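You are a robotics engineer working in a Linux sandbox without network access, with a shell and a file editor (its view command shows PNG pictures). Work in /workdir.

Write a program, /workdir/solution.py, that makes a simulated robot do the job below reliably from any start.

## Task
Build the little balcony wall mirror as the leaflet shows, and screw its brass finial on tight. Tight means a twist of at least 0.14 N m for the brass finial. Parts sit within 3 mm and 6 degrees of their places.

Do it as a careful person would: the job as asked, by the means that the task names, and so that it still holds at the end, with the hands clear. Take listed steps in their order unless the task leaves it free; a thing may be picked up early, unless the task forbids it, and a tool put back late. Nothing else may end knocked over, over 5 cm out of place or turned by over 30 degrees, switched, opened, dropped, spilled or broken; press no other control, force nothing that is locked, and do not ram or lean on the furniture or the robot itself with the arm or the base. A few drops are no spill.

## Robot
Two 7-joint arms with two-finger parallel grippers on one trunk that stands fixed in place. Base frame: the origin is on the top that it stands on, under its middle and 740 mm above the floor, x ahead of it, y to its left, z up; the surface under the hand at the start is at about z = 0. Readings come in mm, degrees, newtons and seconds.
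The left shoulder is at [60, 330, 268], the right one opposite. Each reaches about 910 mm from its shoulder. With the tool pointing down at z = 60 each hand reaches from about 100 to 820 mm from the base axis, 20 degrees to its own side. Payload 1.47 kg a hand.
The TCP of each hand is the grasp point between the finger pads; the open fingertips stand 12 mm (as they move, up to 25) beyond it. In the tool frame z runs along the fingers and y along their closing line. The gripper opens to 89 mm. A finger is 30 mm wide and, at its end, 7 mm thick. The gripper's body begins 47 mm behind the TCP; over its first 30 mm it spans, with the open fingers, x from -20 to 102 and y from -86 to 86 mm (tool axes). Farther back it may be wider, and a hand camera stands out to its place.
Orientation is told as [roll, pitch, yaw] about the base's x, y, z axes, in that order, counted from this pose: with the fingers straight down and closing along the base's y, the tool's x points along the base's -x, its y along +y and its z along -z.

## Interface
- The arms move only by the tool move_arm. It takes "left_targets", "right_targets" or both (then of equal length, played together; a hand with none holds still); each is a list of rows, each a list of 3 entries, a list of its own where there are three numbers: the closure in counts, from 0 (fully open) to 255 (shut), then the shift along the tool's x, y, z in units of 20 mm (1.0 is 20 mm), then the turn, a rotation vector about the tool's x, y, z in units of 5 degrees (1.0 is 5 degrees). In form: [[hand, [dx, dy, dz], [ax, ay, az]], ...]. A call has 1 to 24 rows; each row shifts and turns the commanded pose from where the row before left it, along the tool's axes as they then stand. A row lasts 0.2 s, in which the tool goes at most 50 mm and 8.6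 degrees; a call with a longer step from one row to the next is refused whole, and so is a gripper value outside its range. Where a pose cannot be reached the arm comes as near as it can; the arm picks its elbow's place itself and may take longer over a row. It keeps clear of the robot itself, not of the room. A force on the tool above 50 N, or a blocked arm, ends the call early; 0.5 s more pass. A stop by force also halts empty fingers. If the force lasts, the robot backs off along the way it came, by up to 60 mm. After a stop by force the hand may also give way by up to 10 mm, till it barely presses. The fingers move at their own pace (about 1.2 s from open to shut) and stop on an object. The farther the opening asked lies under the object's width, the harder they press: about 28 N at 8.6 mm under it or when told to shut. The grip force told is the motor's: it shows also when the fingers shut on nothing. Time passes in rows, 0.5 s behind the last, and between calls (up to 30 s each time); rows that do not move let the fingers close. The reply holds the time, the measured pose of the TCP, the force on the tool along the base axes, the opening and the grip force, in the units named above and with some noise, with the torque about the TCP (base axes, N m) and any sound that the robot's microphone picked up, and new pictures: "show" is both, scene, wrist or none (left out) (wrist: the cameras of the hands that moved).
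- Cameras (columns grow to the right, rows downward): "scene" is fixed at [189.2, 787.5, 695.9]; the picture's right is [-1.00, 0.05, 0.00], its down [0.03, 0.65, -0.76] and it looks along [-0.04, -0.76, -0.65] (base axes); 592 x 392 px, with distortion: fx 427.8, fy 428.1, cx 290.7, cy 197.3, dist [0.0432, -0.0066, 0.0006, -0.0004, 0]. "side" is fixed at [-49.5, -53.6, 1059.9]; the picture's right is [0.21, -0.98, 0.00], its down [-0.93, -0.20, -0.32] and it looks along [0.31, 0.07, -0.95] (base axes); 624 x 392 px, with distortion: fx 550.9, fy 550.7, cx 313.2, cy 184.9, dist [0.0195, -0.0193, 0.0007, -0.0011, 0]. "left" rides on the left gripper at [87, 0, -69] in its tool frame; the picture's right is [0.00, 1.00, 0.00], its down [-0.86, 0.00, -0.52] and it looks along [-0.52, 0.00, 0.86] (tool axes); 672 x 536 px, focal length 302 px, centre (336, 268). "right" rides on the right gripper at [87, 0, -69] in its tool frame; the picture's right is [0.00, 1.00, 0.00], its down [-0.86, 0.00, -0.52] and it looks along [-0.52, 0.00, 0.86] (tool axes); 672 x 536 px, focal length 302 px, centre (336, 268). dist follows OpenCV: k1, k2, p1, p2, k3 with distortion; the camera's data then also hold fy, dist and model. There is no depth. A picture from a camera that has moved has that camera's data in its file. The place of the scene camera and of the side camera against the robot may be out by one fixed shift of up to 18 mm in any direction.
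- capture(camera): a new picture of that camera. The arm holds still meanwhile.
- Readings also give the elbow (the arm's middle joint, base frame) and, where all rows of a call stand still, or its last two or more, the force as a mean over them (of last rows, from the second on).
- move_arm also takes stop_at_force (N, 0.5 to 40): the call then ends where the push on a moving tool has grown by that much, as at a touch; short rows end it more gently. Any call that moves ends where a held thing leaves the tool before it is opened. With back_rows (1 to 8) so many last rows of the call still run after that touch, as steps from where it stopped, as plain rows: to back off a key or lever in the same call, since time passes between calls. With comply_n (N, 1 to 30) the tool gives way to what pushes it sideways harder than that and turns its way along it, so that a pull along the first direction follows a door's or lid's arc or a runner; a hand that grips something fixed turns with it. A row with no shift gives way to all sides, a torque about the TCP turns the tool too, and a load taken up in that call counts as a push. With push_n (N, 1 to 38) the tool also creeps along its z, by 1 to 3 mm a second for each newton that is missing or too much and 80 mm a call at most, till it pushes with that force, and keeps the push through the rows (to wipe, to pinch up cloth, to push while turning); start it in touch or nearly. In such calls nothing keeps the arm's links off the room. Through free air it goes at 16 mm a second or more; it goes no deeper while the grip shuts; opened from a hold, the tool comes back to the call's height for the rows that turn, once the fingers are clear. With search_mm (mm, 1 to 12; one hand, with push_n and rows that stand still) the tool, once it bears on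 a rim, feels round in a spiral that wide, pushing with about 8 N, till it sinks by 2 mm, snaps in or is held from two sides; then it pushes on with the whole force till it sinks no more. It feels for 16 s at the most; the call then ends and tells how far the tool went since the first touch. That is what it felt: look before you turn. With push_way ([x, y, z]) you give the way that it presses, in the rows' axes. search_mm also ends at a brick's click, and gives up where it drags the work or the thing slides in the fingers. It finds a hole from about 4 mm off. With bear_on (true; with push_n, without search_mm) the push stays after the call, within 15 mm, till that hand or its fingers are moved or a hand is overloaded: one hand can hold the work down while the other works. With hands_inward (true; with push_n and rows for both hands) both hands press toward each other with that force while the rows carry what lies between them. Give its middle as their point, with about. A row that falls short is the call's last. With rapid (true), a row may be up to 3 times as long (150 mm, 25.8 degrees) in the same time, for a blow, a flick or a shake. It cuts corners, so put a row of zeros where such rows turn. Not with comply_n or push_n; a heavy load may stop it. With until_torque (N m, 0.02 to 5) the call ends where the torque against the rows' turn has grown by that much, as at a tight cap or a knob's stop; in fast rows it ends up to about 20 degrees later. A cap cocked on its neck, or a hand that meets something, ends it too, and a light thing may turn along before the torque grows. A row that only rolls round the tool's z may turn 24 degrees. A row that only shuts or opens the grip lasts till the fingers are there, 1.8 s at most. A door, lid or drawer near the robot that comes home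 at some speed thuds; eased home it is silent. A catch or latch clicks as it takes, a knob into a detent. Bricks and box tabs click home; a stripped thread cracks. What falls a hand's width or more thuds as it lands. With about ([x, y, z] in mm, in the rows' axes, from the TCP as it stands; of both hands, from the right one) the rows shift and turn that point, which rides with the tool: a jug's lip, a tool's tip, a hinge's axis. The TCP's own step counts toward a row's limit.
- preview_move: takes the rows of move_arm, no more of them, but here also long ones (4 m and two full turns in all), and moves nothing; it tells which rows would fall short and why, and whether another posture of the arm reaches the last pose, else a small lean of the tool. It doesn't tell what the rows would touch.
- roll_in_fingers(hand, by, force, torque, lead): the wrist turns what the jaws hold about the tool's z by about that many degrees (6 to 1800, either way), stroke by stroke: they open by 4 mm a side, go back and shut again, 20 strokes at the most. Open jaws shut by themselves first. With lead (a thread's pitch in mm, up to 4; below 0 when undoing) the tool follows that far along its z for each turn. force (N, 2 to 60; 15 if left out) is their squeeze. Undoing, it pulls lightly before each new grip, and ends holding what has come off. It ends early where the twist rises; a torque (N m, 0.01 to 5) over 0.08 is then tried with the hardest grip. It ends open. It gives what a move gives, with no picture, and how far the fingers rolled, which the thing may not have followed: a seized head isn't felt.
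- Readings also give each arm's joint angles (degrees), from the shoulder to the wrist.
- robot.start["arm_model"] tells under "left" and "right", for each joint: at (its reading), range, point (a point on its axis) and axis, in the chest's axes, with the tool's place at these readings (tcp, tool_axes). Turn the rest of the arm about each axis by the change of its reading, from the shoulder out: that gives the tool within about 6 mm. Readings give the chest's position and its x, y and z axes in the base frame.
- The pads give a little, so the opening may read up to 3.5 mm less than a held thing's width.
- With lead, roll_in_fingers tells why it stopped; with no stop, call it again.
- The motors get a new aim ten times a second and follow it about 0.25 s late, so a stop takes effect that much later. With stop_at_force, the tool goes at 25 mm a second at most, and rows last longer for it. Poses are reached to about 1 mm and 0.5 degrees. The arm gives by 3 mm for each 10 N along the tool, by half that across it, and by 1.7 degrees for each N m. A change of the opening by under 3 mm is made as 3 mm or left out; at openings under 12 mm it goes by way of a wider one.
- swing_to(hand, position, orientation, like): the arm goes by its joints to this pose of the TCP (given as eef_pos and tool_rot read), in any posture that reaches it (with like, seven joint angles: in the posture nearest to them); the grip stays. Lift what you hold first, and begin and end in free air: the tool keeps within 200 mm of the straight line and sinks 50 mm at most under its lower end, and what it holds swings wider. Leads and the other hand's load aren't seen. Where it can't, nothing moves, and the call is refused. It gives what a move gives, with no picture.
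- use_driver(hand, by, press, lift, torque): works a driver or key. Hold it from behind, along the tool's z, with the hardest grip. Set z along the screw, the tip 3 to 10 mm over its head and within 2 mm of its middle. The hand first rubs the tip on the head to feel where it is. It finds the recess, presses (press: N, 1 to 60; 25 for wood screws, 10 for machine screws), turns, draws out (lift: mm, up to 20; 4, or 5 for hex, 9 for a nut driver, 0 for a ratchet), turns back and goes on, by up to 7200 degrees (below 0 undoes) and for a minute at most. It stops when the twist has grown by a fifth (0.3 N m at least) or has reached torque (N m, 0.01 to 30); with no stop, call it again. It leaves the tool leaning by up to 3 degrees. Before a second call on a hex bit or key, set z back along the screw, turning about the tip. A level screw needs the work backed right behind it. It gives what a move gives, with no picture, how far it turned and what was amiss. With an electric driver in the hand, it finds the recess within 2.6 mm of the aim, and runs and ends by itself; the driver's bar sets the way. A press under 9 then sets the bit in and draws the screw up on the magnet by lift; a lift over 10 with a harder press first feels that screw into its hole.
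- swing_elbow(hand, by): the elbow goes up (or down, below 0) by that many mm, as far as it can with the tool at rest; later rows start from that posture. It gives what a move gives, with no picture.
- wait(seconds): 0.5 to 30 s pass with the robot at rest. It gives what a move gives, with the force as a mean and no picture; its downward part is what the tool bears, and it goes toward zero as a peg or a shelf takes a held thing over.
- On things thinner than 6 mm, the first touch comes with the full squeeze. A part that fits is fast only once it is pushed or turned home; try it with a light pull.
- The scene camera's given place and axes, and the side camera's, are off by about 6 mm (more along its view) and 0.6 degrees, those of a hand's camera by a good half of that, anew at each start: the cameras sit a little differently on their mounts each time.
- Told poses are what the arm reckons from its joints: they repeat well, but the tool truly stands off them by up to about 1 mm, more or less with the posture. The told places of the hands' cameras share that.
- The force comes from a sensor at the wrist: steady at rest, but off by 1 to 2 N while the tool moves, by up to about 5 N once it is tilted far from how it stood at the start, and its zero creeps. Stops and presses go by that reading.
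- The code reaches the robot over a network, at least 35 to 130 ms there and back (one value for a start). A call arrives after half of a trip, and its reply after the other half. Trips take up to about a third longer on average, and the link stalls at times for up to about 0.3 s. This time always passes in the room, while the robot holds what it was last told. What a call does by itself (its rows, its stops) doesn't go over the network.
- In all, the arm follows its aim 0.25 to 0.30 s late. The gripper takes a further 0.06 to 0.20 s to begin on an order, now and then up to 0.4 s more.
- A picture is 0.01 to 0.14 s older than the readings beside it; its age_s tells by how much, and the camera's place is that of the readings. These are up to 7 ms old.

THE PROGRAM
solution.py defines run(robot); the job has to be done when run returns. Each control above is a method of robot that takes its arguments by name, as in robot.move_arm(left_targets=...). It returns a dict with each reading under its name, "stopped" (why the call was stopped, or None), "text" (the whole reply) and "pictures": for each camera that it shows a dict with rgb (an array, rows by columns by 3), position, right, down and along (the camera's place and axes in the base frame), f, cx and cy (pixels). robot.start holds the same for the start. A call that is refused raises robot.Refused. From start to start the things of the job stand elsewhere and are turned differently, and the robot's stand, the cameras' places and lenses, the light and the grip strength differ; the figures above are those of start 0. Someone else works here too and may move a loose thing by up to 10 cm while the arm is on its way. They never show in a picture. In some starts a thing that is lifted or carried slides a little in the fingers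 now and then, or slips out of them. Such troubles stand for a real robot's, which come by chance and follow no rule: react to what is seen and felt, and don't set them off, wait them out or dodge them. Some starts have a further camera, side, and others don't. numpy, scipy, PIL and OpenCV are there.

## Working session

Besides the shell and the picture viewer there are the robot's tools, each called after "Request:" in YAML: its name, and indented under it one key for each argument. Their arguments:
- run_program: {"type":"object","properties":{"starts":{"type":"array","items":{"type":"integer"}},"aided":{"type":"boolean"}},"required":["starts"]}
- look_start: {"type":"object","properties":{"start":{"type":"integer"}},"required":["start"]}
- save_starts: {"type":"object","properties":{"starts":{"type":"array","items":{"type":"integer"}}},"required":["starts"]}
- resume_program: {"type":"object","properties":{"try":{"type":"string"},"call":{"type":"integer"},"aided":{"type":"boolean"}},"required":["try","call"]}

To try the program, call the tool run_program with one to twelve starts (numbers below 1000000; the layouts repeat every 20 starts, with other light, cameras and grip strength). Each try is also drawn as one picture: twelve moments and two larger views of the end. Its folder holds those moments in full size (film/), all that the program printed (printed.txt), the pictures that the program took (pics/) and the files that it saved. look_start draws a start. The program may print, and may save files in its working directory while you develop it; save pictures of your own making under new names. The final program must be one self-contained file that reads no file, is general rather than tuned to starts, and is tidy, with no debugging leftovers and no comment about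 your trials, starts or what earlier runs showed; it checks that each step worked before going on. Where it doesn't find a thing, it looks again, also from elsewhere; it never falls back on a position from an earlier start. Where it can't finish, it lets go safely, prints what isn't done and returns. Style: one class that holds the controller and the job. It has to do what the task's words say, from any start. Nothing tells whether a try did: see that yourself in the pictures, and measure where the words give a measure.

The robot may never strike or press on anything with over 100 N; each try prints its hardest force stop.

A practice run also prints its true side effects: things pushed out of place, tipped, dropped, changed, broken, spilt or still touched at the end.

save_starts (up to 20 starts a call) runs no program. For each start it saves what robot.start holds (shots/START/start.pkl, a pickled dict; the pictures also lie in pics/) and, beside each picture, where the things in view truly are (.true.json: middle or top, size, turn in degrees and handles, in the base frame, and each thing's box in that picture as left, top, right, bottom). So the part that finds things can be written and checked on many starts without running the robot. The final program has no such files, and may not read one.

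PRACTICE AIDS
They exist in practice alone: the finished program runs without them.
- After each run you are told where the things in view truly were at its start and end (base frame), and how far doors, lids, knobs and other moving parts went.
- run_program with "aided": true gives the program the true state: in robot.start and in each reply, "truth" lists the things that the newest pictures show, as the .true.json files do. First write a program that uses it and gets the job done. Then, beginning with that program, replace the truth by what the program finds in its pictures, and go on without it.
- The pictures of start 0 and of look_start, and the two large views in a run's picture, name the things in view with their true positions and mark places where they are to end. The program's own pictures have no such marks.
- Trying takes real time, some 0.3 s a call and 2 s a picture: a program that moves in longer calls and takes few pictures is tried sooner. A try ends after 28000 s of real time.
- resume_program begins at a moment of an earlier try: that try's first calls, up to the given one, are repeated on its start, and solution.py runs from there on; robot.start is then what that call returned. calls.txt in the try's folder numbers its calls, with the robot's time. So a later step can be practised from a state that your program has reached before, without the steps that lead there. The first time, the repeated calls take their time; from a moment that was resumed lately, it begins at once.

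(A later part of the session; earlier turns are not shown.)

```bash
cd /workdir; cat src/10*.py src/20*.py
```

```text
"""Builds the balcony wall mirror: short railings, long railing, pillars, canopy, dome, finial.

Lengths are in mm and angles in degrees. A pose is a 4 x 4 matrix in the base frame.
Every thing is found by fitting its shape to the pictures of the hand cameras.
"""
import contextlib
import functools
import itertools
from types import SimpleNamespace as Record

import cv2
import numpy as np
from scipy.optimize import least_squares
from scipy.spatial.transform import Rotation

inverse = np.linalg.inv
norm = np.linalg.norm
UP = np.array([0.0, 0.0, 1.0])


# ---------------------------------------------------------------- poses

def frame(place=(0, 0, 0), roll=0.0, pitch=0.0, yaw=0.0):
    pose = np.eye(4)
    pose[:3, :3] = Rotation.from_euler("xyz", [roll, pitch, yaw], degrees=True).as_matrix()
    pose[:3, 3] = place
    return pose


def pose_of(place, axes):
    pose = frame(place)
    pose[:3, :3] = Rotation.from_matrix(np.transpose(axes)).as_matrix()
    return pose


def twist(vector):
    """The pose given by a shift and a rotation vector."""
    pose = np.eye(4)
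    pose[:3, :3] = cv2.Rodrigues(np.radians(np.asarray(vector[3:6], float)))[0]
    pose[:3, 3] = vector[:3]
    return pose


def untwist(pose):
    return np.r_[pose[:3, 3], Rotation.from_matrix(pose[:3, :3]).as_rotvec(degrees=True)]


def shifted(pose, shift):
    """The pose moved along the base's axes."""
    pose = pose.copy()
    pose[:3, 3] += shift
    return pose


def spun(pose, centre, angle):
    """The pose turned clockwise about the upright through the centre."""
    return frame(centre, yaw=-angle) @ shifted(pose, -centre)


def between(start, goal, share):
    pose = start @ twist(untwist(inverse(start) @ goal) * [0, 0, 0, share, share, share])
    return shifted(pose, share * (goal[:3, 3] - start[:3, 3]))


def line(start, goal):
    """Poses about every 20 mm along the straight way."""
    return [between(start, goal, share) for share in np.linspace(0, 1, int(apart(start, goal)[0] / 20) + 4)]


def apart(one, other):
    """Distance and angle between two poses."""
    step = untwist(inverse(one) @ other)
    return norm(step[:3]), norm(step[3:])


def carry(pose, points):
    return np.asarray(points, float) @ pose[:3, :3].T + pose[:3, 3]


def bearing(vector):
    return np.degrees(np.arctan2(vector[1], vector[0]))


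def wrapped(angle):
    return (angle + 180) % 360 - 180


def tilt_of(pose):
    return np.degrees(np.arccos(np.clip(pose[2, 2], -1, 1)))


def heading_of(tool):
    return bearing(tool[:3, 1]) - 90


FINGERS_DOWN = np.diag([-1.0, 1.0, -1.0, 1.0])


def tool_pose(place, heading, lean=0.0):
    """The hand camera looks toward the heading; a lean above 0 raises the camera's side."""
    return frame(place, 0, lean, heading) @ FINGERS_DOWN


# ---------------------------------------------------------------- shapes

BLUE, PINK, RED, YELLOW, BRASS, WHITE = range(6)


def solid(x, y, z, rounding=0.0):
    """A box by its three spans (a lone number is a span about 0), its upright corners rounded."""
    spans = np.array([(-s, s) if np.isscalar(s) else sorted(s) for s in (x, y, z)], float)
    return Record(low=spans[:, 0], high=spans[:, 1], rounding=rounding)


def rod(radius, z, x=0.0, y=0.0):
    return solid((x - radius, x + radius), (y - radius, y + radius), z, radius)


def edge(start, end, normal, colour, hollow=False, spacing=3.0):
    """Samples of a sharp edge, as rows of point, direction, face normal, colour and kind.

    Seen from outside, the face lies to the left of the edge. Beyond a hollow edge it is darker.
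    """
    start, end = np.array(start, float), np.array(end, float)
    length = norm(end - start)
    count = max(2, round(length / spacing))
    return [np.r_[start + (end - start) * (i + 0.5) / count, (end - start) / length, normal, colour, hollow]
            for i in range(count)]


def rectangle(x, y, z, colour, inset=1.0, spacing=3.0):
    """The four edges of a level face, short of its corners."""
    (x0, x1), (y0, y1) = x, y
    sides = [((x0 + inset, y0), (x1 - inset, y0)), ((x1, y0 + inset), (x1, y1 - inset)),
             ((x1 - inset, y1), (x0 + inset, y1)), ((x0, y1 - inset), (x0, y0 + inset))]
    return [row for a, b in sides for row in edge((*a, z), (*b, z), UP, colour, spacing=spacing)]


def circle(radius, z, colour, face, x=0.0, y=0.0, count=16):
    """A round edge of a "top" or "bottom" face, of a "hole", or of the wall "above" or "below" it."""
    rows = []
    for angle in np.linspace(0, 2 * np.pi, count, endpoint=False):
        out = np.array([np.cos(angle), np.sin(angle), 0])
        normal, way = {"top": (UP, 1), "hole": (UP, -1), "bottom": (-UP, -1),
                       "above": (out, 1), "below": (out, -1)}[face]
        rows.append(np.r_[(x, y, z) + radius * out, way * np.cross(UP, out), normal, colour, face == "hole"])
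    return rows


def flank(profile, colour, spacing=2.0):
    """Samples of a turned surface, as rows of radius, height, radial and axial normal and colour."""
    rows = []
    for a, b in zip(np.array(profile, float), np.array(profile[1:], float)):
        length = norm(b - a)
        count = max(1, round(length / spacing))
        rows += [np.r_[a + (b - a) * (i + 0.5) / count, (b - a)[::-1] * (1, -1) / length, colour]
                 for i in range(count)]
    return rows


def surface(solids, spacing):
    """Points all over the solids."""
    clouds = []
    for box in solids:
        grids = [np.linspace(a, b, int((b - a) / spacing) + 2) for a, b in zip(box.low, box.high)]
        points = np.stack(np.meshgrid(*grids), -1).reshape(-1, 3)
        points = points[((points == box.low) | (points == box.high)).any(1)]
        core = np.clip(points[:, :2], box.low[:2] + box.rounding, box.high[:2] - box.rounding)
        out = points[:, :2] - core
        points[:, :2] = core + out * np.minimum(1, box.rounding / (norm(out, axis=1, keepdims=True) + 1e-9))
        clouds.append(points)
    return np.vstack(clouds)


def turned(profile):
    angles = np.linspace(0, 2 * np.pi, 16, endpoint=False)
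    return np.array([(r * np.cos(a), r * np.sin(a), z) for r, z in profile for a in angles])


def shape(colour, solids, edges, flanks=(), hull=None, period=360):
    """Solids block sight and motion, the hull spans what shows the colour, the look repeats by the period.

    Riders are other shapes, each with its pose on this one.
    """
    hull = surface(solids, 400.0) if hull is None else hull
    return Record(colour=colour, solids=solids, edges=np.array(edges), flanks=np.array(flanks).reshape(-1, 5),
                  hull=hull, middle=(hull.min(0) + hull.max(0)) / 2, points=surface(solids, 10.0), period=period,
                  riders=[])


def sill_shape():
    """The origin is on the table under the stud; the wall stands on the side of +y."""
    rows = rectangle((-85, 85), (-58, 36), 18, BLUE, inset=5, spacing=4.5)
    rows += rectangle((-72, 72), (26.2, 34), 118, BLUE, spacing=6)
    rows += edge((-12, 25, 118), (-12, -9, 118), UP, BLUE) + edge((12, -9, 118), (12, 25, 118), UP, BLUE)
    rows += edge((-11, -9.9, 118), (11, -9.9, 118), UP, BLUE)
    for s in (-1, 1):
        low, high = (22, 114)[::s]
        rows += edge((s * 72, 26.2, low), (s * 72, 26.2, high), (0, -1, 0), BLUE, spacing=6)
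        rows += edge((s * 72, 34, low), (s * 72, 34, high), (s, 0, 0), BLUE, spacing=6)
        rows += edge((-s * 60, -40 + s * 3.35, 18), (s * 60, -40 + s * 3.35, 18), UP, BLUE, True)
        rows += edge((s * 78.4, -40 + s * 2, 18), (s * 78.4, -40 - s * 2, 18), UP, BLUE, True)
        rows += circle(3.8, 18, BLUE, "hole", s * 46, -18, 12)
        for x in (-66, 66):
            front, back = (19, -35)[::s]
            rows += edge((x + s * 3.3, front, 18), (x + s * 3.3, back, 18), UP, BLUE, True)
            rows += edge((x - s * 2, -16 + s * 36.3, 18), (x + s * 2, -16 + s * 36.3, 18), UP, BLUE, True)
    body = [solid(85, (-58, 36), (0, 18), 4), solid(72, (26.2, 34), (18, 118)), solid(12, (-9.9, 26.2), (108, 118))]
    return shape(BLUE, body + [rod(3, (118, 176))], rows, flank([(3, 142), (3, 174)], BRASS), surface(body, 400.0))


def railing_shape(half, notches, depth, period):
    """The origin is under the middle; the notches are open at the top, or at the bottom."""
    ends = np.sort(np.r_[-half, half, np.add(notches, 4.7), np.add(notches, -4.7)]).reshape(-1, 2)
    tops, feet = (ends, [(-half, half)]) if depth[1] > 19 else ([(-half, half)], ends)
    rows = []
    for span in tops:
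        rows += rectangle(span, (-3, 3), 38, PINK, inset=0.8, spacing=2)
    for s in (-1, 1):
        for a, b in feet:
            a, b = (b - 1, a + 1)[::s]
            rows += edge((a, s * 3, 0), (b, s * 3, 0), (0, s, 0), PINK)
        for a, b in tops:
            a, b = (a + 1, b - 1)[::s]
            rows += edge((a, s * 3, 38), (b, s * 3, 38), (0, s, 0), PINK)
        rows += edge((s * half, -2 * s, 0), (s * half, 2 * s, 0), (s, 0, 0), PINK, spacing=0.6)
        rows += edge((s * half, -2 * s, 38), (s * half, 2 * s, 38), UP, PINK, spacing=0.8)
        for side in (-1, 1):
            low, high = (1, 37)[::s * side]
            rows += edge((s * half, side * 3, low), (s * half, side * 3, high), (s, 0, 0), PINK)
            rows += edge((s * half, side * 3, high), (s * half, side * 3, low), (0, side, 0), PINK)
            low, high = (depth[0] + 2, depth[1] - 2)[::s * side]
            for x in np.subtract(notches, s * 3.4):
                rows += edge((x, side * 3, high), (x, side * 3, low), (0, side, 0), PINK, spacing=1.5)
    posts = np.sort(np.r_[-half, half, np.add(notches, 3.4), np.add(notches, -3.4)]).reshape(-1, 2)
    solids = [solid(span, 3, depth) for span in posts] + [solid(half, 3, (19, 38 - max(depth, key=lambda z: abs(z - 19))))]
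    return shape(PINK, solids, rows, period=period)


def pillar_shape():
    """The origin is at the end of the lower tenon."""
    flanks = flank([(8.5, 10), (8.5, 18)], YELLOW, 1.0) + flank([(8.5, 100), (8.5, 108)], YELLOW, 1.0)
    flanks += flank([(6.8, 34), (6.8, 84)], YELLOW, 4.0)
    rows = circle(8.5, 9, YELLOW, "above", count=24) + circle(8.5, 109, YELLOW, "top", count=24)
    rows += circle(8.5, 109, YELLOW, "below") + circle(8.5, 9, YELLOW, "bottom")
    for z in (51, 67):
        rows += circle(7.0, z - 1.1, YELLOW, "below") + circle(7.0, z + 1.1, YELLOW, "above")
    solids = [rod(3.5, (0, 118)), rod(6.7, (9, 109)), rod(8.5, (9, 19)), rod(8.5, (99, 109))]
    return shape(YELLOW, solids, rows, flanks, turned([(8, 9), (8, 109)]), period=0)


def canopy_shape():
    """The origin is under the stud's hole; the pillars' holes lie on the side of -y."""
    rows = rectangle((-80, 80), (-50, 36), 10, RED, inset=5) + rectangle((-27, 27), (-27, 27), 22, YELLOW, spacing=2)
    rows += circle(3.35, 22, YELLOW, "hole")
    for s in (-1, 1):
        rows += [np.r_[row[:10], 0] for row in circle(4.4, 10, RED, "hole", s * 46, -18)]
    plate = solid(80, (-50, 36), (0, 10), 4)
    return shape(RED, [plate, solid(27, 27, (10, 22))], rows, hull=surface([plate], 400.0))


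def dome_shape():
    """The origin is under the hole."""
    angles = np.radians(np.arange(3, 76, 3))
    profile = list(zip(24.8 * np.cos(angles), 8.8 + 19.6 * np.sin(angles)))
    rows = circle(3.35, 26.9, WHITE, "hole") + circle(24.8, 11, WHITE, "above", count=48)
    rows += circle(24.9, 10.5, WHITE, "top", count=48)
    solids = [rod(24.2, (4, 10.5)), rod(18, (0, 22)), rod(8, (0, 26))]
    return shape(WHITE, solids, rows, flank(profile, WHITE, 0.5), turned(profile + [(18, 0)]), period=0)


def finial_shape():
    """The origin is under the hole."""
    profile = [(10.1, 0.6), (10.1, 13.2), (4.3, 17.5), (7, 21.5), (1, 32)]
    flanks = flank(profile[:2], BRASS, 0.8) + flank([(6.7, 22), (1.5, 31.1)], BRASS, 0.8)
    rows = circle(10.1, 0.1, BRASS, "above", count=32) + circle(10.1, 0.1, BRASS, "bottom", count=20)
    rows += circle(10.1, 13.6, BRASS, "top", count=32) + circle(7, 21.5, BRASS, "bottom", count=12)
    solids = [rod(10.1, (0, 13.6)), rod(4.3, (13, 26)), rod(1, (26, 32))]
    return shape(BRASS, solids, rows, flanks, turned(profile), period=0)


def tray_shape(x, y, pegs=()):
    rims = [solid(x, (s * (y - 5), s * y), (0, 13)) for s in (-1, 1)]
    rims += [solid((s * (x - 5), s * x), y, (0, 13)) for s in (-1, 1)]
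    rows = rectangle((-x, x), (-y, y), 13, WHITE, inset=14, spacing=6)
    return shape(WHITE, [solid(x, y, (0, 5))] + rims + [rod(2.5, (0, 12), *peg) for peg in pegs], rows, period=180)


def leaflet_shape():
    """The origin is in the middle of the lower edge, with z out of the printed face."""
    corners = [(-210, 190, 0), (-210, 0, 0), (210, 0, 0), (210, 190, 0)]
    rows = [row for a, b in zip(corners, corners[1:]) for row in edge(a, b, UP, WHITE, spacing=6)]
    return shape(WHITE, [solid(210, (0, 313), (-100, 0))], rows, hull=surface([solid(210, (0, 313), 1)], 400.0))


SHAPES = {
    "leaflet": leaflet_shape(),
    "railing tray": tray_shape(105, 90),
    "canopy tray": tray_shape(105, 100, [(55, -62), (-55, 62)]),
    "sill": sill_shape(),
    "canopy": canopy_shape(),
    "long railing": railing_shape(78, [-66, 66], (0, 19), 180),
    "short railing": railing_shape(36, [-24], (19, 38), 360),
    "pillar": pillar_shape(),
    "dome": dome_shape(),
    "finial": finial_shape(),
}
TRAYS = ("railing tray", "canopy tray")
RAILINGS = ("long railing", "short railing")
PAIRS = ("short railing", "pillar")

# Kinds that may be taken for each other are sorted out together; earlier families mask the later ones.
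FAMILIES = [("leaflet",), ("sill",), TRAYS, ("canopy",), RAILINGS, ("pillar",), ("dome",), ("finial",)]

# The ways in which a thing can rest on a floor at z = 0.
POSTURES = {kind: [frame()] for kind in SHAPES}
POSTURES["leaflet"] = [frame(roll=58)]
POSTURES["pillar"] = [frame((0, 0, 2)), frame((0, 0, 8.5), pitch=90)]
POSTURES["finial"] += [frame((0, 0, 10.1), pitch=90), frame((0, 0, 14.4), pitch=112)]
POSTURES["long railing"] += [frame((0, 0, 3), roll=90)]
POSTURES["short railing"] += [frame((0, 0, 3), roll=90), frame((0, 0, 3), roll=-90)]


def with_riders(model, riders):
    hull = np.vstack([model.hull] + [carry(seat, rider.hull) for seat, rider in riders])
    return Record(**{**vars(model), "riders": riders, "hull": hull})


@functools.lru_cache(maxsize=None)
def likenesses(kind):
    """The turns about its own z after which a thing looks the same."""
    return [frame(yaw=angle) for angle in range(0, 360, SHAPES[kind].period or 15)]


def fingertip(gap):
    """How far the fingertips stand beyond the TCP."""
    return np.sqrt(55.0 ** 2 - (gap / 2 - 8.9) ** 2) - 30.0


def gripper_solids(gap):
    """Fingers, links and the front of the body, then the rest of the hand, in the tool's frame."""
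    tip, half = fingertip(gap), gap / 2
    solids = [solid(20.5, 49.5, (-78, -47), 10)]
    for s in (-1, 1):
        solids += [solid(15, (s * half, s * (half + 7)), (tip - 39, tip)),
                   solid(12, (s * (half + 7), s * (half + 13.5)), (tip - 39, tip - 9)),
                   solid(14, (s * (half + 2), s * (half + 18)), (-48, tip - 39)),
                   solid(8, (s * (half + 18), s * (54 + 0.38 * gap)), (-50 - 0.42 * gap, tip - 49))]
    rest = [solid(26, 50, (-120, -78), 12), solid(38, 48, (-165, -120), 25), rod(43, (-290, -165)),
            solid((-55, -25), 16, (-123, -80)), solid((72, 111), 15, (-100, -61)), solid((30, 75), 6, (-128, -90))]
    return solids, rest


def distance(points, box):
    """From each point to the solid; below 0 inside it."""
    out = np.maximum(box.low - points, points - box.high)
    flat = out[:, :2] + box.rounding
    side = norm(np.maximum(flat, 0), axis=1) + np.minimum(flat.max(1), 0) - box.rounding
    both = np.stack([side, out[:, 2]], 1)
    return norm(np.maximum(both, 0), axis=1) + np.minimum(both.max(1), 0)


def hidden(eye, points, solids, margin):
    """Which points the solids, grown by the margin, hide from the eye."""
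    rays = eye - points
    rays[np.abs(rays) < 1e-9] = 1e-9
    blocked = np.zeros(len(points), bool)
    for box in solids:
        grow = margin - np.array([0.3, 0.3, 0]) * box.rounding * (margin < 0)
        a, b = (box.low - grow - points) / rays, (box.high + grow - points) / rays
        enter, leave = np.minimum(a, b).max(1), np.maximum(a, b).min(1)
        blocked |= (leave > np.maximum(enter, 0)) & (enter < 1)
    return blocked
```

```bash
cd /workdir; cat src/30*.py src/35*.py
```

```text
# ---------------------------------------------------------------- pictures

def ramp(value, low, high):
    return np.clip((value - low) / (high - low), 0, 1)


def hues(rgb):
    """Red over green, green over blue, and brightness, as logarithms."""
    logs = np.log(np.maximum(rgb, 0) + 6)
    return logs[..., 0] - logs[..., 1], logs[..., 1] - logs[..., 2], logs[..., 1]


def colour_gains(rgb):
    """Gains that take the colour cast out of a picture which shows mostly the wooden top."""
    warm, deep, light = hues(cv2.blur(rgb, (5, 5))[:480:4, ::4].astype(float))
    wood = (light > 4.1) & (np.abs(warm - 0.3) < 0.25) & (np.abs(deep - 0.38) < 0.33)
    if wood.mean() < 0.1:
        return np.ones(3)
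    wood &= warm + deep > np.median((warm + deep)[wood])
    return np.exp([0.17 - np.median(warm[wood]), 0, np.median(deep[wood]) - 0.25])


def likeness(rgb):
    """How much each pixel is like each of the colours, from 0 to 1, along a new last axis."""
    warm, deep, light = hues(rgb)
    return np.stack([
        ramp(-warm - deep, 0.25, 0.55),
        ramp(warm, 0.27, 0.47) * ramp(-deep, -0.05, 0.1),
        ramp(warm, 0.5, 0.75) * ramp(0.3 - np.abs(deep - 0.15), -0.1, 0.05),
        ramp(deep, 0.55, 0.85) * ramp(-warm, -0.75, -0.55),
        ramp(deep, 0.4, 0.62) * ramp(-warm, -0.9, -0.7),
        ramp(-np.abs(warm + deep), -0.29, -0.17) * ramp(light, 3.8, 4.2),
    ], -1)


def project(view, points):
    local = carry(inverse(view.camera), points)
    return local[:, :2] / np.maximum(local[:, 2:], 1.0) * view.focal + view.centre


def ground(view, pixel, height):
    """The point at that height which the pixel shows."""
    ray = (pixel - view.centre) / view.focal @ view.camera[:3, :2].T + view.camera[:3, 2]
    return view.camera[:3, 3] + ray * (height - view.camera[2, 3]) / np.minimum(ray[..., 2:], -0.05)


def contour(model, eye):
    """The edge points that face the eye, their outward normals across the line of sight, colours, kinds."""
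    points, along, normals = model.edges[:, 0:3], model.edges[:, 3:6], model.edges[:, 6:9]
    sight = eye - points
    sight /= norm(sight, axis=1, keepdims=True)
    across = np.cross(along, sight)
    facing = ((normals * sight).sum(1) > 0.1) & (norm(across, axis=1) > 0.2)
    rows = [np.c_[points, across, model.edges[:, 9:]][facing]]
    radius, height, radial, axial, colour = model.flanks.T
    cosine = (radius - axial * (eye[2] - height) / radial) / max(norm(eye[:2]), 1e-6)
    for side in (-1, 1):
        angle = np.arctan2(eye[1], eye[0]) + side * np.arccos(np.clip(cosine, -1, 1))
        out = np.c_[np.cos(angle), np.sin(angle)]
        rows.append(np.c_[out * radius[:, None], height, out * radial[:, None], axial, colour,
                          0 * colour][np.abs(cosine) < 1])
    rows = np.vstack(rows)
    return rows[~hidden(eye, rows[:, :3], model.solids, -0.3)]


def in_sight(view, points, blockers, margin):
    free = np.ones(len(points), bool)
    for place, solids in blockers:
        back = inverse(place)
        free &= ~hidden(carry(back, view.camera[:3, 3]), carry(back, points), solids, margin)
    return free


def visible_contour(view, model, pose, blockers):
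    """The contour in the base frame, without what lies outside the picture or behind the blockers."""
    members, parts = [(pose, model)] + [(pose @ seat, rider) for seat, rider in model.riders], []
    for place, member in members:
        rows = contour(member, carry(inverse(place), view.camera[:3, 3]))
        rows[:, :3], rows[:, 3:6] = carry(place, rows[:, :3]), rows[:, 3:6] @ place[:3, :3].T
        others = [(other, body.solids) for other, body in members if other is not place]
        parts.append(rows[in_sight(view, rows[:, :3], others, 0.3)])
    rows = np.vstack(parts)
    pixels = project(view, rows[:, :3])
    keep = ((pixels > 3) & (pixels < np.array(view.image.shape[1::-1]) - (4, 38))).all(1)
    keep &= in_sight(view, rows[:, :3], blockers, 1.0)
    return rows[keep], keep.mean() if len(keep) else 0.0


def find_edges(view, pixels, normals, colours, hollow, reach):
    """Along each normal: the offset, in its lengths, of the likeliest edge, and how clear it is (0 to 1)."""
    width = int(np.clip(round(reach * 0.8), 5, 8))
    steps = np.arange(-2 * reach - width - 1, 2 * reach + width + 1.1) / 2
    lines = 0
    for aside in (-0.8, 0.8):
        spots = (pixels[:, None] + steps[None, :, None] * normals[:, None]
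                 + aside * (normals[:, ::-1] * (-1, 1))[:, None]).astype(np.float32)
        lines = lines + cv2.remap(view.image, spots[..., 0], spots[..., 1], cv2.INTER_CUBIC,
                                  borderMode=cv2.BORDER_REPLICATE) / 2
    every = np.arange(len(pixels))
    inner = np.arange(width + 1, len(steps) - width - 1)
    slope = np.pad(norm(lines[:, 2:] - lines[:, :-2], axis=2), ((0, 0), (1, 1)))

    def sides(values):
        return (sum(values[:, inner - k] for k in range(2, width + 1)) / (width - 1),
                sum(values[:, inner + k] for k in range(2, width + 1)) / (width - 1))

    own, beyond = sides(likeness(lines)[every, :, colours.astype(int)])
    light, light_beyond = sides(lines.mean(2) + 15)
    sharp = ramp(slope[:, inner] / (light + light_beyond), 0.01, 0.06)
    score = np.where(hollow[:, None] > 0, ramp(1 - light_beyond / light, 0.02, 0.3) * (0.3 + 0.7 * own),
                     np.maximum(own - beyond, 0.55 * own)) * sharp
    score *= (slope[:, inner] >= slope[:, inner - 1]) & (slope[:, inner] > slope[:, inner + 1])
    strength = slope[:, inner] / (slope[:, inner].max(1, keepdims=True) + 1e-6)
    best = (score * (0.1 + 0.9 * strength) * np.exp(-0.5 * (steps[inner] / (0.8 * reach)) ** 2)).argmax(1)
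    before, peak, after = (slope[every, inner[best] + k] for k in (-1, 0, 1))
    fine = np.clip(0.25 * (before - after) / np.minimum(before - 2 * peak + after, -1e-6), -0.25, 0.25)
    return steps[inner[best]] + fine, score[every, best]


def fit(view, model, guess, pivot, spread, blockers=(), reaches=(8, 5, 3, 2, 2)):
    """Draws the model onto the picture's edges.

    The pose may differ from the guess by about the spread: three shifts and three turns, in the pivot's frame.
    Blur and glare swell or shrink a whole outline a little, which is fitted along.
    The result tells the pose, the share of its contour in sight, and the share and number of points that match.
    """
    change, local, firmness = np.zeros(7), inverse(pivot) @ guess, 1 / np.square((*spread, 0.3))
    to_camera = inverse(view.camera) @ pivot
    result = nothing = Record(pose=guess, seen=0.0, match=0.0, hits=0.0, change=change)
    for reach in reaches:
        pose = pivot @ twist(change) @ local
        rows, seen = visible_contour(view, model, pose, blockers)
        if len(rows) < 12:
            return nothing
        pixels = project(view, rows[:, :3])
        normals = (rows[:, 3:6] @ view.camera[:3, :3])[:, :2]
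        normals /= norm(normals, axis=1, keepdims=True)
        stride = np.maximum(1, view.focal / 1.7 / carry(inverse(view.camera), rows[:, :3])[:, 2])
        offsets, scores = find_edges(view, pixels, normals * stride[:, None], rows[:, 6], rows[:, 7], reach)
        planes = np.c_[normals, -(((pixels - view.centre) * normals).sum(1) + offsets * stride) / view.focal]
        fixed = carry(local @ inverse(pose), rows[:, :3])
        for _ in range(4):
            points = carry(twist(change), fixed)
            in_camera = carry(to_camera, points)
            scale = view.focal / in_camera[:, 2] / stride
            misses = (planes * in_camera).sum(1) * scale + change[6] / stride
            pushes = planes @ to_camera[:3, :3] * scale[:, None]
            slopes = np.c_[pushes, np.radians(np.cross(points - change[:3], pushes)), 1 / stride]
            weights = ramp(scores, 0.1, 0.5) / (1 + (misses / (0.2 * reach)) ** 2) / (0.3 * reach) ** 2
            change = change - np.linalg.solve(slopes.T @ (slopes * weights[:, None]) + np.diag(firmness),
                                              slopes.T @ (weights * misses) + firmness * change)
        good = ramp(scores, 0.1, 0.3) * ramp(-np.abs(misses), -1.2, -0.6)
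        pose = pivot @ twist(change) @ local
        spin = untwist(inverse(guess) @ pose)[5] if model.period == 0 else 0
        result = Record(pose=pose @ frame(yaw=-spin), seen=seen, match=good.mean(), hits=good.sum(), change=change)
    return result


def silhouette(view, obstacles):
    """Which pixels the solids cover."""
    mask = np.zeros(view.image.shape[:2], np.uint8)
    for pose, solids in obstacles:
        for box in solids:
            points = carry(pose, surface([box], max(box.high - box.low) / 4))
            points = points[carry(inverse(view.camera), points)[:, 2] > 25]
            if len(points):
                cv2.fillConvexPoly(mask, cv2.convexHull(project(view, points).round().astype(np.int32)), 1)
    return cv2.dilate(mask, np.ones((5, 5))) > 0


def evidence_of(view, kind, model, covered):
    """For each pixel, from -1 to 1, how much it speaks for the kind; 0 where that cannot be told."""
    colours = likeness(view.image)
    share = colours[..., [model.colour] + [rider.colour for _, rider in model.riders if rider.colour != WHITE]].max(2)
    if kind == "dome":
        light = hues(view.image)[2]
        share = share * ramp(light - cv2.GaussianBlur(light, (0, 0), 18), -0.2, 0.2)
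    elif model.colour == WHITE:
        share = colours.max(2)
    elif kind in ("sill", "canopy"):
        width = int(70 * view.focal / max(view.camera[2, 3], 150)) | 1
        share = cv2.morphologyEx(cv2.medianBlur(np.float32(share), 5), cv2.MORPH_CLOSE, np.ones((width, width)))
    evidence = np.where(covered, 0, 2 * share - 1).astype(np.float32)
    evidence[-36:] = 0
    return evidence


def best_cover(view, model, rests, evidence, seed, slack):
    """Lays the model's outline over the evidence near the seed; gives the best contrast (up to 1) and pose."""
    outlines = []
    for rest in rests:
        middle = carry(rest, model.middle)
        corners = project(view, carry(shifted(rest, ground(view, seed, middle[2]) - middle), model.hull))
        outlines.append(cv2.convexHull((corners - seed).astype(np.float32))[:, 0])
    span = min(max(np.abs(corners).max() for corners in outlines), 500)
    zoom = min(1.0, 36 / span)
    half, play = int(span * zoom) + 6, int(slack * span * zoom) + 2
    warp = np.c_[np.eye(2) * zoom, half + play - seed * zoom]
    patch = cv2.warpAffine(cv2.blur(evidence, (int(1 / zoom) | 1,) * 2), warp, (2 * (half + play) + 1,) * 2)
    best = (-1.0, None, None)
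    for rest, corners in zip(rests, outlines):
        stencil = np.zeros((2 * half + 1,) * 2, np.uint8)
        cv2.fillConvexPoly(stencil, ((corners * zoom + half) * 16).round().astype(np.int32), 1, cv2.LINE_8, 4)
        ring = cv2.dilate(stencil, np.ones((7, 7))) - stencil
        weights = np.float32(stencil / max(stencil.sum(), 1) - ring / max(ring.sum(), 1)) / 2
        _, score, _, place = cv2.minMaxLoc(cv2.matchTemplate(patch, weights, cv2.TM_CCORR))
        if score > best[0]:
            best = (score, rest, seed + (np.array(place) - play) / zoom)
    score, rest, pixel = best
    middle = carry(rest, model.middle)
    return score, shifted(rest, ground(view, pixel, middle[2]) - middle), pixel


def sightings(view, kind, model, postures, covered, blockers):
    """The places where the picture seems to show a thing of this kind, the likeliest first."""
    evidence = evidence_of(view, kind, model, covered)
    size = np.sort(np.ptp(model.hull, axis=0))[1:] * view.focal / max(view.camera[2, 3], 100)
    density = cv2.blur(np.maximum(evidence, 0), (int(size[0] * 0.6) | 1,) * 2)
    density *= in_workspace(ground(view, np.indices(density.shape[::-1]).T, carry(postures[0], model.middle)[2]))
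    found = []
    for _ in range(8):
        _, peak, _, seed = cv2.minMaxLoc(density)
        if peak < 0.1:
            break
        cv2.circle(density, seed, int(size[0] * 0.7), 0, -1)
        seed = np.array(seed, float)
        for posture in postures:
            turns = [0] if model.period == 0 and tilt_of(posture) < 1 else range(0, 360, 10)
            score, pose, pixel = best_cover(view, model, [frame(yaw=a) @ posture for a in turns], evidence, seed, 0.8)
            for turns in (range(-15, 16, 3), range(-3, 4)) if score > 0.2 else ():
                score, pose, pixel = best_cover(view, model, [frame(yaw=a) @ pose for a in turns], evidence, pixel, 0.2)
            if score < 0.3 or not in_workspace(pose[:3, 3]):
                continue
            taken = cv2.convexHull(project(view, carry(pose, model.hull)).astype(np.int32))
            cv2.fillConvexPoly(density, taken, 0)
            middle = frame(carry(pose, model.middle))
            for half_turn in (0, 180) if model.period == 360 and kind != "leaflet" else (0,):
                guess = middle @ frame(yaw=half_turn) @ inverse(middle) @ pose
                result = fit(view, model, guess, middle, (8, 8, 3, 1, 1, 5), blockers, (6, 4, 3, 2, 2))
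                result.score = score
                found.append(result)
    return sorted(found, key=lambda result: -result.score - result.match)


def in_workspace(points):
    return (points[..., 0] > -40) & (points[..., 0] < 660) & (np.abs(points[..., 1]) < 720)


def table_end(view):
    """How far to the right the picture shows the wooden top without a break; the wall stands behind that."""
    rows = np.arange(-600, -800, -10)
    points = np.array([(x, y, 0) for y in rows for x in range(160, 441, 20)], float)
    pixels = project(view, points).astype(int)
    inside = pixels.clip(0, np.array(view.image.shape[1::-1]) - (1, 37))
    warm, deep, _ = hues(cv2.blur(view.image, (3, 3))[inside[:, 1], inside[:, 0]])
    wood = (inside == pixels).all(1) & (np.abs(warm + deep - 0.43) < 0.13)
    return rows[0] - 10 * int(np.cumprod(wood.reshape(len(rows), -1).sum(1) > 3).sum())


def detail(view, kind, pose):
    """How many pixels across the thing shows."""
    size = np.ptp(SHAPES[kind].hull, axis=0).prod() ** (1 / 3)
    return size * view.focal / norm(carry(pose, SHAPES[kind].middle) - view.camera[:3, 3])


def overlap(one, other):
    """Whether two resting things claim the same ground."""
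    prints = []
    for thing in (one, other):
        corners = carry(thing.pose, SHAPES[thing.kind].hull)[:, :2]
        corners = corners[:, None] + 4 * np.array([(1, 0), (0, 1), (-1, 0), (0, -1)])
        prints.append(cv2.convexHull(np.float32(corners).reshape(-1, 2)))
    return cv2.intersectConvexConvex(*prints)[0] > 0.25 * min(map(cv2.contourArea, prints))


def best_company(candidates, wanted):
    """The set of things with the most merit that do not overlap and has no more of a kind than wanted."""
    options = []
    for kind, count in wanted.items():
        own = sorted((thing for thing in candidates if thing.kind == kind), key=lambda thing: -thing.merit)[:8]
        options.append([group for size in range(count + 1) for group in itertools.combinations(own, size)])
    companies = sorted((sum(groups, ()) for groups in itertools.product(*options)),
                       key=lambda company: -sum(thing.merit + 0.01 for thing in company))
    return next(company for company in companies
                if not any(overlap(*pair) for pair in itertools.combinations(company, 2)))


# ---------------------------------------------------------------- arms

SIDES = {"left": 1, "right": -1}
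OTHER = {"left": "right", "right": "left"}


def arm_chain(start, hand):
    """The arm's joints and tool at the start, in the base frame."""
    model, chest = start["arm_model"][hand], pose_of(start["chest position"], start["chest axes"])
    tool = pose_of(model["tcp"], model["tool_axes"])
    axes = np.array(model["axis"]) @ chest[:3, :3].T
    return Record(at=np.array(model["at"]), limits=np.array(model["range"]), points=carry(chest, model["point"]),
                  axes=axes / norm(axes, axis=1, keepdims=True), tool=chest @ tool, side=SIDES[hand])


def arm_at(arm, angles):
    """The tool's pose, and each joint's point and axis."""
    turn, shift, points, axes = np.eye(3), np.zeros(3), [], []
    for point, axis, angle in zip(arm.points, arm.axes, np.radians(angles - arm.at)):
        points.append(turn @ point + shift)
        axes.append(turn @ axis)
        turn = turn @ cv2.Rodrigues(axis * angle)[0]
        shift = points[-1] - turn @ point
    pose = np.eye(4)
    pose[:3, :3], pose[:3, 3] = turn, shift
    return pose @ arm.tool, np.array(points), np.array(axes)


def joints_for(arm, pose, near=None):
    """Joint angles that reach the pose well inside their ranges, or None: elbow up, unless near others."""
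    if near is not None:
        return solve_joints(arm, pose, near, 0)
    way = bearing(carry(pose, (0, 0, -200)) - arm.points[0])
    roll = 180 - arm.side * (way - bearing(pose[:3, 1]) + 90)
    for swing in (0, -1, 1):
        seed = [-arm.side * way + 45 * swing, -17, -30 * swing, 120, 50 * swing, 75, wrapped(roll - 60 * swing)]
        angles = solve_joints(arm, pose, seed, 20)
        if angles is not None and arm_at(arm, angles)[1][3, 2] > 330:
            return angles
    return None


def descent(arm, pose, height):
    """The joint angles at the pose after coming down to it from that height, or None."""
    angles = joints_for(arm, shifted(pose, UP * height))
    for share in (0.5, 0.0):
        angles = None if angles is None else joints_for(arm, shifted(pose, UP * height * share), angles)
    return angles


def roll_left(arm, pose):
    """How far the last joint alone can turn the tool on clockwise from this pose."""
    angles, way = joints_for(arm, pose), np.sign(arm.axes[6] @ arm.tool[:3, 2])
    return 0.0 if angles is None else ((arm.limits[6] - angles[6]) * way).max()


def solve_joints(arm, pose, seed, relaxing):
    """For the first so many steps the spare freedom straightens the arm and draws it from its limits."""
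    low, high = (arm.limits + (5, -5)).T
    angles = np.array(seed, float)
    for step in range(40):
        tool, points, axes = arm_at(arm, angles)
        miss = np.r_[(pose[:3, 3] - tool[:3, 3]) / 300, cv2.Rodrigues(pose[:3, :3] @ tool[:3, :3].T)[0].ravel()]
        if step >= relaxing and norm(miss) < 1e-3:
            return angles
        slopes = np.vstack([np.cross(axes, tool[:3, 3] - points).T / 300, axes.T])
        ease = (np.clip(angles, low + 15, high - 15) - angles - angles * (0, 0, 0.1, 0, 0.1, 0, 0)) * (step < relaxing)
        free = np.ones(7)
        for _ in range(2):
            solver = (slopes * free).T @ inverse(slopes * free @ slopes.T + 1e-3 * np.eye(6))
            change = np.degrees(solver @ miss) + ease * free - solver @ slopes @ (ease * free)
            free = 1.0 * ((angles > low) | (change > 0)) * ((angles < high) | (change < 0))
            if free.all():
                break
        angles = np.clip(angles + change * 25 / max(25, np.abs(change).max()), low, high)
    return None


def limbs(arm, angles):
    """Upper arm and forearm as obstacles."""
    points = arm_at(arm, angles)[1]
    obstacles = []
    for a, b in (points[[1, 3]], points[[3, 5]]):
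        slope = np.degrees(np.arccos((b - a)[2] / norm(b - a)))
        obstacles.append((frame(a, 0, slope, bearing(b - a)), [rod(65, (-50, norm(b - a) + 50))]))
    return obstacles


@functools.lru_cache(maxsize=None)
def hand_cloud(gap):
    """Points all over the hand, each with the room that it wants: fingers may pass closer than the rest."""
    near, rest = gripper_solids(gap)
    fingers, body = surface(near[1:], 5.0), surface(near[:1] + rest, 12.0)
    return np.vstack([fingers, body]), np.r_[np.zeros(len(fingers)), np.full(len(body), 3.0)]


def clearance(points, margins, obstacles, enough=40.0):
    """The least room between the points, less their margins, and the obstacles: pairs of pose and solids."""
    least, widest, columns = enough, np.max(margins), np.ascontiguousarray(points.T)
    for pose, solids in obstacles:
        local = (pose[:3, :3].T @ (columns - pose[:3, 3:])).T
        low, high = local.min(0), local.max(0)
        for box in solids:
            if np.maximum(box.low - high, low - box.high).max() < least + widest:
                least = min(least, (distance(local, box) - margins).min())
    return least
```

```bash
cd /workdir; cat src/38*.py src/40*.py
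```

```text
# ---------------------------------------------------------------- grasps and steps

def grasp(width, contact, heading, lean, bite, aside=0.0, cost=0.0, roll=0.0):
    """The tool's pose in a part's frame. The fingertips pass the contact point by the bite."""
    tool = frame(contact, roll, lean, heading) @ FINGERS_DOWN @ frame((-aside, 0, bite - fingertip(width)))
    return Record(tool=tool, width=width, cost=cost + abs(lean) / 15)


def railing_grasps(places, headings):
    return [grasp(6, (x, 0, 30), heading, lean, 9, cost=abs(x) / 25)
            for x in places for heading in headings for lean in (0, -10, 10, -15, 15, -20, 20, -25, 25, -35, 35)]


def round_grasps(width, height, bites, leans):
    """Leaning fingers take the part near their lower corner."""
    return [grasp(width, (0, 0, height), 0, lean, bite, -np.sign(lean) * aside, (bites[0] - bite + aside) / 5)
            for lean in leans for bite in bites for aside in ((0, 5, 10) if lean else (0,))]


GRASPS = {
    "short railing": railing_grasps((0, -10, -16, -19, -22, -25), (0, 180)),
    "long railing": railing_grasps((0, -20, 20, -32, 32, -43, 43), (0,)),
    "pillar": [grasp(17, (0, 0, 104), 0, lean, 16 if abs(lean) < 30 else 7) for lean in range(-30, 91, 10)],
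    "canopy": [grasp(54, (0, 0, 16), heading, 0, 3.5, cost=cost) for heading, cost in ((90, 0), (270, 1), (0, 3), (180, 3))],
    "dome": round_grasps(50, 8, (5, 3.5), range(-30, 41, 10)) + [grasp(50, (0, 0, 8), 0, 0, -2, cost=14)],
    "finial": round_grasps(20, 7, (5,), (0,)),
}

# On its stud the finial is held higher, so that the fingertips do not rub on the dome.
FINIAL_GRIP = grasp(20, (0, 0, 7), 0, 0, 3)

# Grasps that serve only to bring a part to a better place: across the finial at any angle, or by its ends.
SPARE_GRASPS = {
    **GRASPS,
    "finial": [grasp(20, (0, 0, 7), 0, lean, bite, aside, (7.5 - bite) / 3)
               for lean in range(-135, 136, 15) for aside in (0, -10, 10) for bite in (7.5, 3.5)]
    + [grasp(32, (0, 0, 16), 0, 0, 4.5, aside, 8, roll) for aside in (0, -10, 10) for roll in (-90, 90)],
}

# The most that the hand can lean near the table.
STEEPEST = 62

# Let go with less than this tilt, a part comes to stand on the table.
STANDS = {"short railing": 3, "long railing": 3, "pillar": 2, "canopy": 3, "dome": 15, "finial": 31}

# What it costs to put a part down lying, and to let it topple.
LYING, TOPPLING = 10, 25

# The lead of the finial's thread, the twist in N m from which it counts as tight, and the longest turn in one grip.
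PITCH, TIGHT, STROKE = 1.0, 0.14, 220

# In the leaflet's order: the part, its seat in the sill's frame, and how far above the seat it first meets it.
STEPS = [Record(kind=kind, seat=seat, entry=entry, hand=hand) for kind, seat, entry, hand in (
    ("short railing", frame((-66, -16, 11), yaw=90), 7, "left"),
    ("short railing", frame((66, -16, 11), yaw=90), 7, "left"),
    ("long railing", frame((0, -40, 11)), 38, "left"),
    ("pillar", frame((-46, -18, 9)), 9, "left"),
    ("pillar", frame((46, -18, 9)), 9, "left"),
    ("canopy", frame((0, 0, 118)), 58, "right"),
    ("dome", frame((0, 0, 140)), 36, "right"),
    ("finial", frame((0, 0, 167.3)), 8.3, "right"),
)]

# A railing enters corner first: its slope, and how far short of the slot's end that corner is aimed.
WEDGES = {"short railing": (3.5, 1.5), "long railing": (1.6, 0.7)}


def is_tight(finial):
    """The twist reads too low at rest, so the turn made since it first read as tight counts toward the margin."""
    return finial.twist + finial.beyond / 1500 >= TIGHT + 0.07


def wedge(kind, hold):
    """The tool's move that tips a held part about the corner which is to enter first, and the way to that corner."""
    end = np.sign(inverse(hold)[0, 3]) if SHAPES[kind].period == 180 else -1
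    corner = hold @ frame((end * SHAPES[kind].hull[:, 0].max(), 0, 0))
    return corner @ frame(pitch=end * WEDGES.get(kind, (0, 0))[0]) @ inverse(corner), end


def best_of(options, count=None):
    """The first so many options, sorted by cost."""
    return sorted(itertools.islice(options, count), key=lambda option: option.cost)


def cheapest_first(options, work_out, slack):
    """Yields what the options work out to, which costs more than they do, in order of cost give or take the slack."""
    ready = []
    for option in best_of(options):
        while ready and ready[0].cost < option.cost + slack:
            yield ready.pop(0)
        ready = best_of(ready + work_out(option))
    yield from ready


# Where to try beside a rim, nearest first. The camera judges best across its view, so most hops go along it.
HOPS = sorted(((0.45 * i + 0.225 * (j % 2), 0.4 * j, 0) for i in range(-5, 6) for j in range(-3, 4)),
              key=lambda hop: np.hypot(hop[0], 1.6 * hop[1]))[1:50]

# Where the right hand looks from, as place, heading and lean; the left hand takes the mirror images.
LOOKOUTS = [((260, -220, 400), 0, 0), ((360, -200, 370), 180, 10), ((190, -230, 300), 135, 25),
            ((340, -450, 370), 180, 10), ((380, 0, 400), 180, 10), ((300, -400, 380), 90, 10),
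            ((330, -100, 380), -90, 10), ((200, 0, 420), -30, 0)]


def lookout(hand, number):
    (x, y, z), heading, lean = LOOKOUTS[number]
    return tool_pose((x, -SIDES[hand] * y, z), -SIDES[hand] * heading, lean)


def viewpoint(target, reach, heading, lean):
    """The tool's pose that shows the target from that far, just in front of the fingers."""
    tool = tool_pose((0, 0, 0), heading, lean)
    return shifted(tool, target - carry(tool, np.add((87, 0, -69), np.multiply(reach, (-0.39, 0, 0.92)))))


# ---------------------------------------------------------------- the job

TABLE, BACK_WALL = solid(1500, 1500, (-100, 0)), solid((690, 900), 1500, (0, 900))
UNSEEN = [solid((120, 700), 900, (0, 180)), solid((470, 700), 900, (0, 270))]
TRUNK = [rod(50, (0, 75)), solid((-68, 78), 33, (75, 120)), solid((-60, 25), 25, (0, 900))]
COLUMN = [rod(64, (0, 25)), rod(52, (0, 200)), rod(72, (200, 345))]

# Each hand keeps this far from the other arm's shoulder; its TCP and its load keep farther off by so much.
BERTH = [rod(122, (205, 330)), rod(100, (170, 365))]
TCP_BERTH, LOAD_BERTH = 52, 28

# Shares of a contour that match the picture: enough to confirm a thing that is known to be there,
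# to believe in a thing, and to stop looking for a better one.
GLIMPSED, TRUSTED, SURE = 0.3, 0.5, 0.7
FOUND = 1.05

# From how many pixels across a picture may overrule an earlier one.
CLOSE = {"canopy": 65, "long railing": 32, "short railing": 25, "pillar": 35, "dome": 32, "finial": 25}


class MirrorBuilder:
    """Moves both arms, keeps track of the things on the table and builds the mirror."""

    def __init__(self, robot):
        self.robot = robot
        self.readings = dict(robot.start)
        self.arms = {hand: arm_chain(robot.start, hand) for hand in SIDES}
        self.mounts = {hand: None for hand in SIDES}
        self.closures = {hand: 0 for hand in SIDES}
        self.casts = {hand: [] for hand in SIDES}
        self.out_of_reach = {hand: [] for hand in SIDES}
        self.aim = None
        self.table_end = int(min(-600, carry(self.tool("right"), hand_cloud(89)[0])[:, 1].min() - 30))
        self.things = []
        self.memory = []
        self.upset = {"finial"}
        self.steps_done = 0

    # ------------------------------------------------------------ readings and plain moves

    def call(self, control, **arguments):
        reply = getattr(self.robot, control)(**arguments)
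        self.readings.update(reply)
        return reply

    def tool(self, hand):
        return frame(self.readings[hand + "_eef_pos"], *self.readings[hand + "_tool_rot"]) @ FINGERS_DOWN

    def angles(self, hand):
        return np.array(self.readings[hand + "_joint angles"], float)

    def gap(self, hand):
        return min(max(self.readings[hand + "_finger_gap"], 0.0), 89.0)

    def row(self, hand, start, goal):
        step = untwist(inverse(start) @ goal)
        return [self.closures[hand], (step[:3] / 20).tolist(), (step[3:] / 5).tolist()]

    def rows(self, hand, goal, step, turn=8.0):
        start = self.tool(hand)
        length, angle = apart(start, goal)
        count = int(max(length / step, angle / turn) + 1)
        poses = [between(start, goal, i / count) for i in range(count + 1)]
        return [self.row(hand, a, b) for a, b in zip(poses, poses[1:])]

    def play(self, hand, rows, **options):
        """Tells whether all rows ran."""
        for first in range(0, len(rows), 24):
            reply = self.call("move_arm", **{hand + "_targets": rows[first:first + 24]}, **options)
            if "out of reach" in reply["text"]:
                raise self.dead_end(hand, "falls short")
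            if reply["stopped"]:
                return False
        return True

    def move(self, hand, goal, step=25.0, **options):
        """Goes straight to the goal. After a push the arm's own aim may be off, so it gets a second go."""
        for _ in range(2):
            if self.play(hand, self.rows(hand, goal, step), **options) and apart(self.tool(hand), goal)[0] < 3:
                return
            if self.readings["stopped"]:
                break
        raise self.dead_end(hand, "is stopped on its way")

    def dead_end(self, hand, what):
        """The setback of not getting there; the pose that the hand was bound for is not tried again."""
        self.out_of_reach[hand].append((self.aim, 8))
        return RuntimeError(f"the {hand} hand {what}")

    def barred(self, hand, tool):
        return any(max(apart(tool, pose)) < radius for pose, radius in self.out_of_reach[hand])

    def set_gap(self, hand, gap):
        self.closures[hand] = int(np.clip(round(255 * (1 - gap / 88.9)), 0, 255))
        self.play(hand, [[self.closures[hand], [0, 0, 0], [0, 0, 0]]])

    # ------------------------------------------------------------ room to move

    def load(self, hand):
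        return next((thing for thing in self.things if thing.carrier == hand), None)

    def stand(self):
        return [(np.eye(4), TRUNK)] + [(frame(arm.points[0] * (1, 1, 0)), COLUMN) for arm in self.arms.values()]

    def robot_parts(self, hand):
        """The stand and the other arm."""
        other = OTHER[hand]
        gripper = self.tool(other), sum(gripper_solids(self.gap(other)), [])
        return self.stand() + [gripper] + limbs(self.arms[other], self.angles(other))

    def solids_of(self, things):
        return [(self.place_of(thing), SHAPES[thing.kind].solids) for thing in things]

    def berth(self, hand):
        return [(frame(self.arms[OTHER[hand]].points[0] * (1, 1, 0)), BERTH)]

    def room(self, margin=0.0):
        """The table and the walls, and until the leaflet is found all the space that things may take up."""
        solids = [TABLE, BACK_WALL, solid(1500, (-1500, self.table_end), (0, 900))]
        return [(frame((-margin, margin, 0)), solids if self.loose("leaflet") else solids + UNSEEN)]

    def scenery(self, without=None):
        return self.solids_of(thing for thing in self.things if thing is not without and thing.carrier not in SIDES)

    def obstacles(self, hand, without=None):
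        """What is in the hand's way once the other arm is parked."""
        return self.room(25) + self.scenery(without) + self.berth(hand) + self.stand()

    def arm_room(self, hand, angles):
        """How far forearm and wrist keep from the room and the things in it."""
        points = arm_at(self.arms[hand], angles)[1]
        return clearance(np.linspace(points[3], points[5], 12), 60.0, self.room() + self.scenery())

    def place_of(self, thing):
        """A thing's pose is kept in the frame of its carrier: a hand, the sill or none."""
        if thing.carrier in SIDES:
            return self.tool(thing.carrier) @ thing.pose
        return self.sill.pose @ thing.pose if thing.carrier else thing.pose

    def loose(self, kind):
        return [thing for thing in self.things if thing.kind == kind and thing.carrier is None]

    @property
    def sill(self):
        return self.loose("sill")[0]

    def free(self, hand, tools, room, robot_room=3.0, walls=True):
        """Whether the hand and its load have that room from the scenery, and from the robot, at all these poses."""
        points, margins = hand_cloud(round(self.gap(hand)))
        load = self.load(hand)
        held = carry(load.pose, SHAPES[load.kind].points) if load else np.zeros((0, 3))
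        body = np.vstack([points, held]), np.pad(margins, (0, len(held)))
        tips = np.vstack([(0, 0, 0), held]), np.r_[TCP_BERTH, np.full(len(held), LOAD_BERTH)]
        demands = ((*tips, self.berth(hand), robot_room), (*body, self.scenery() + walls * self.room(), room),
                   (*body, self.berth(hand) + self.robot_parts(hand), robot_room))
        return all(clearance(carry(tool, cloud), extra, obstacles, least + 1) > least
                   for first in (2, 0, 1, 3) for tool in tools[first::4] for cloud, extra, obstacles, least in demands)

    def gate(self, hand, pose, angles, height, ahead):
        """The pose raised to that height and moved ahead (below 0: toward the shoulder), if the line to it is free."""
        arm = self.arms[hand]
        way = 0 if ahead > 0 else bearing(pose[:3, 3] - arm.points[0])
        gate = shifted(pose, carry(frame(yaw=way), (ahead, 0, max(0, height - pose[2, 3]))))
        joints = joints_for(arm, gate, angles)
        if joints is not None and joints_for(arm, pose, joints) is not None:
            if self.free(hand, line(pose, gate)[1:], 10 if ahead else -20, -3, walls=False):
                return Record(pose=gate, joints=joints)
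        return None

    def route(self, hand, goal, lowest):
        """The lowest height at which the arm can swing over all that is in the way, and the swing's two ends."""
        start = self.tool(hand)
        leave = functools.lru_cache(None)(functools.partial(self.gate, hand, start, self.angles(hand)))
        arrive = functools.lru_cache(None)(functools.partial(self.gate, hand, goal, None))
        heights, aheads = range(max(lowest, int(min(start[2, 3], goal[2, 3]))), 600, 25), (0, 60, 130, -80, -180)
        for height, out, back in sorted(itertools.product(heights, aheads, aheads), key=lambda way: np.abs(way) @ (1, 3, 3)):
            first, last = leave(height, out), arrive(height, back)
            if first and last:
                way = np.linspace(first.joints, last.joints, int(np.abs(last.joints - first.joints).max() / 4) + 8)
                if self.free(hand, [arm_at(self.arms[hand], angles)[0] for angles in way], 20):
                    rooms = [self.arm_room(hand, angles) for angles in way]
                    if min(rooms) > min(rooms[0], rooms[-1], 15) - 5:
                        return height, first, last
        raise self.dead_end(hand, "finds no free way")

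    def travel(self, hand, aim, offset=(0, 0, 0)):
        """Goes to the aim, or that far off it: straight if that is near; else rises, swings across and comes down."""
        self.aim, goal = aim, shifted(aim, offset)
        length, angle = apart(self.tool(hand), goal)
        if length < 150 and angle < 35 and joints_for(self.arms[hand], goal, self.angles(hand)) is not None:
            if self.free(hand, line(self.tool(hand), goal), 10):
                return self.move(hand, goal)
        height = -50
        for _ in range(4):
            height, first, last = self.route(hand, goal, height + 50)
            if apart(self.tool(hand), first.pose)[0] > 2:
                self.move(hand, first.pose)
            if self.swing(hand, self.angles(hand), last.joints, last.pose):
                return self.move(hand, goal) if apart(last.pose, goal)[0] > 2 else None
        raise self.dead_end(hand, "is refused every way")

    def swing(self, hand, first, last, goal, splits=2):
        """Goes by the joints, and tells whether it got there.

        The robot would leave a wide arc for a way of its own, so that is gone in halves, as is a refused swing.
        """
        middle = (first + last) / 2
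        start, *arc, end = (arm_at(self.arms[hand], angles)[0] for angles in np.linspace(first, last, 9))
        chord = np.linspace(start[:3, 3], end[:3, 3], 50)
        if all(norm(chord - pose[:3, 3], axis=1).min() < 120 and pose[2, 3] > chord[:, 2].min() - 30 for pose in arc):
            turn = Rotation.from_matrix((goal @ FINGERS_DOWN)[:3, :3]).as_euler("xyz", degrees=True)
            try:
                if self.call("swing_to", hand=hand, position=goal[:3, 3].tolist(), orientation=turn.tolist(),
                             like=last.tolist())["stopped"]:
                    raise self.dead_end(hand, "is stopped on its way")
                return True
            except self.robot.Refused:
                splits -= 1
        return (splits >= 0 and self.swing(hand, first, middle, arc[3], splits)
                and self.swing(hand, middle, last, goal, splits))

    def park(self, hand):
        goal = tool_pose((400, max(SIDES[hand] * 560, self.table_end + 140), 480), 180)
        if apart(self.tool(hand), goal)[0] > 10:
            self.travel(hand, goal)
```

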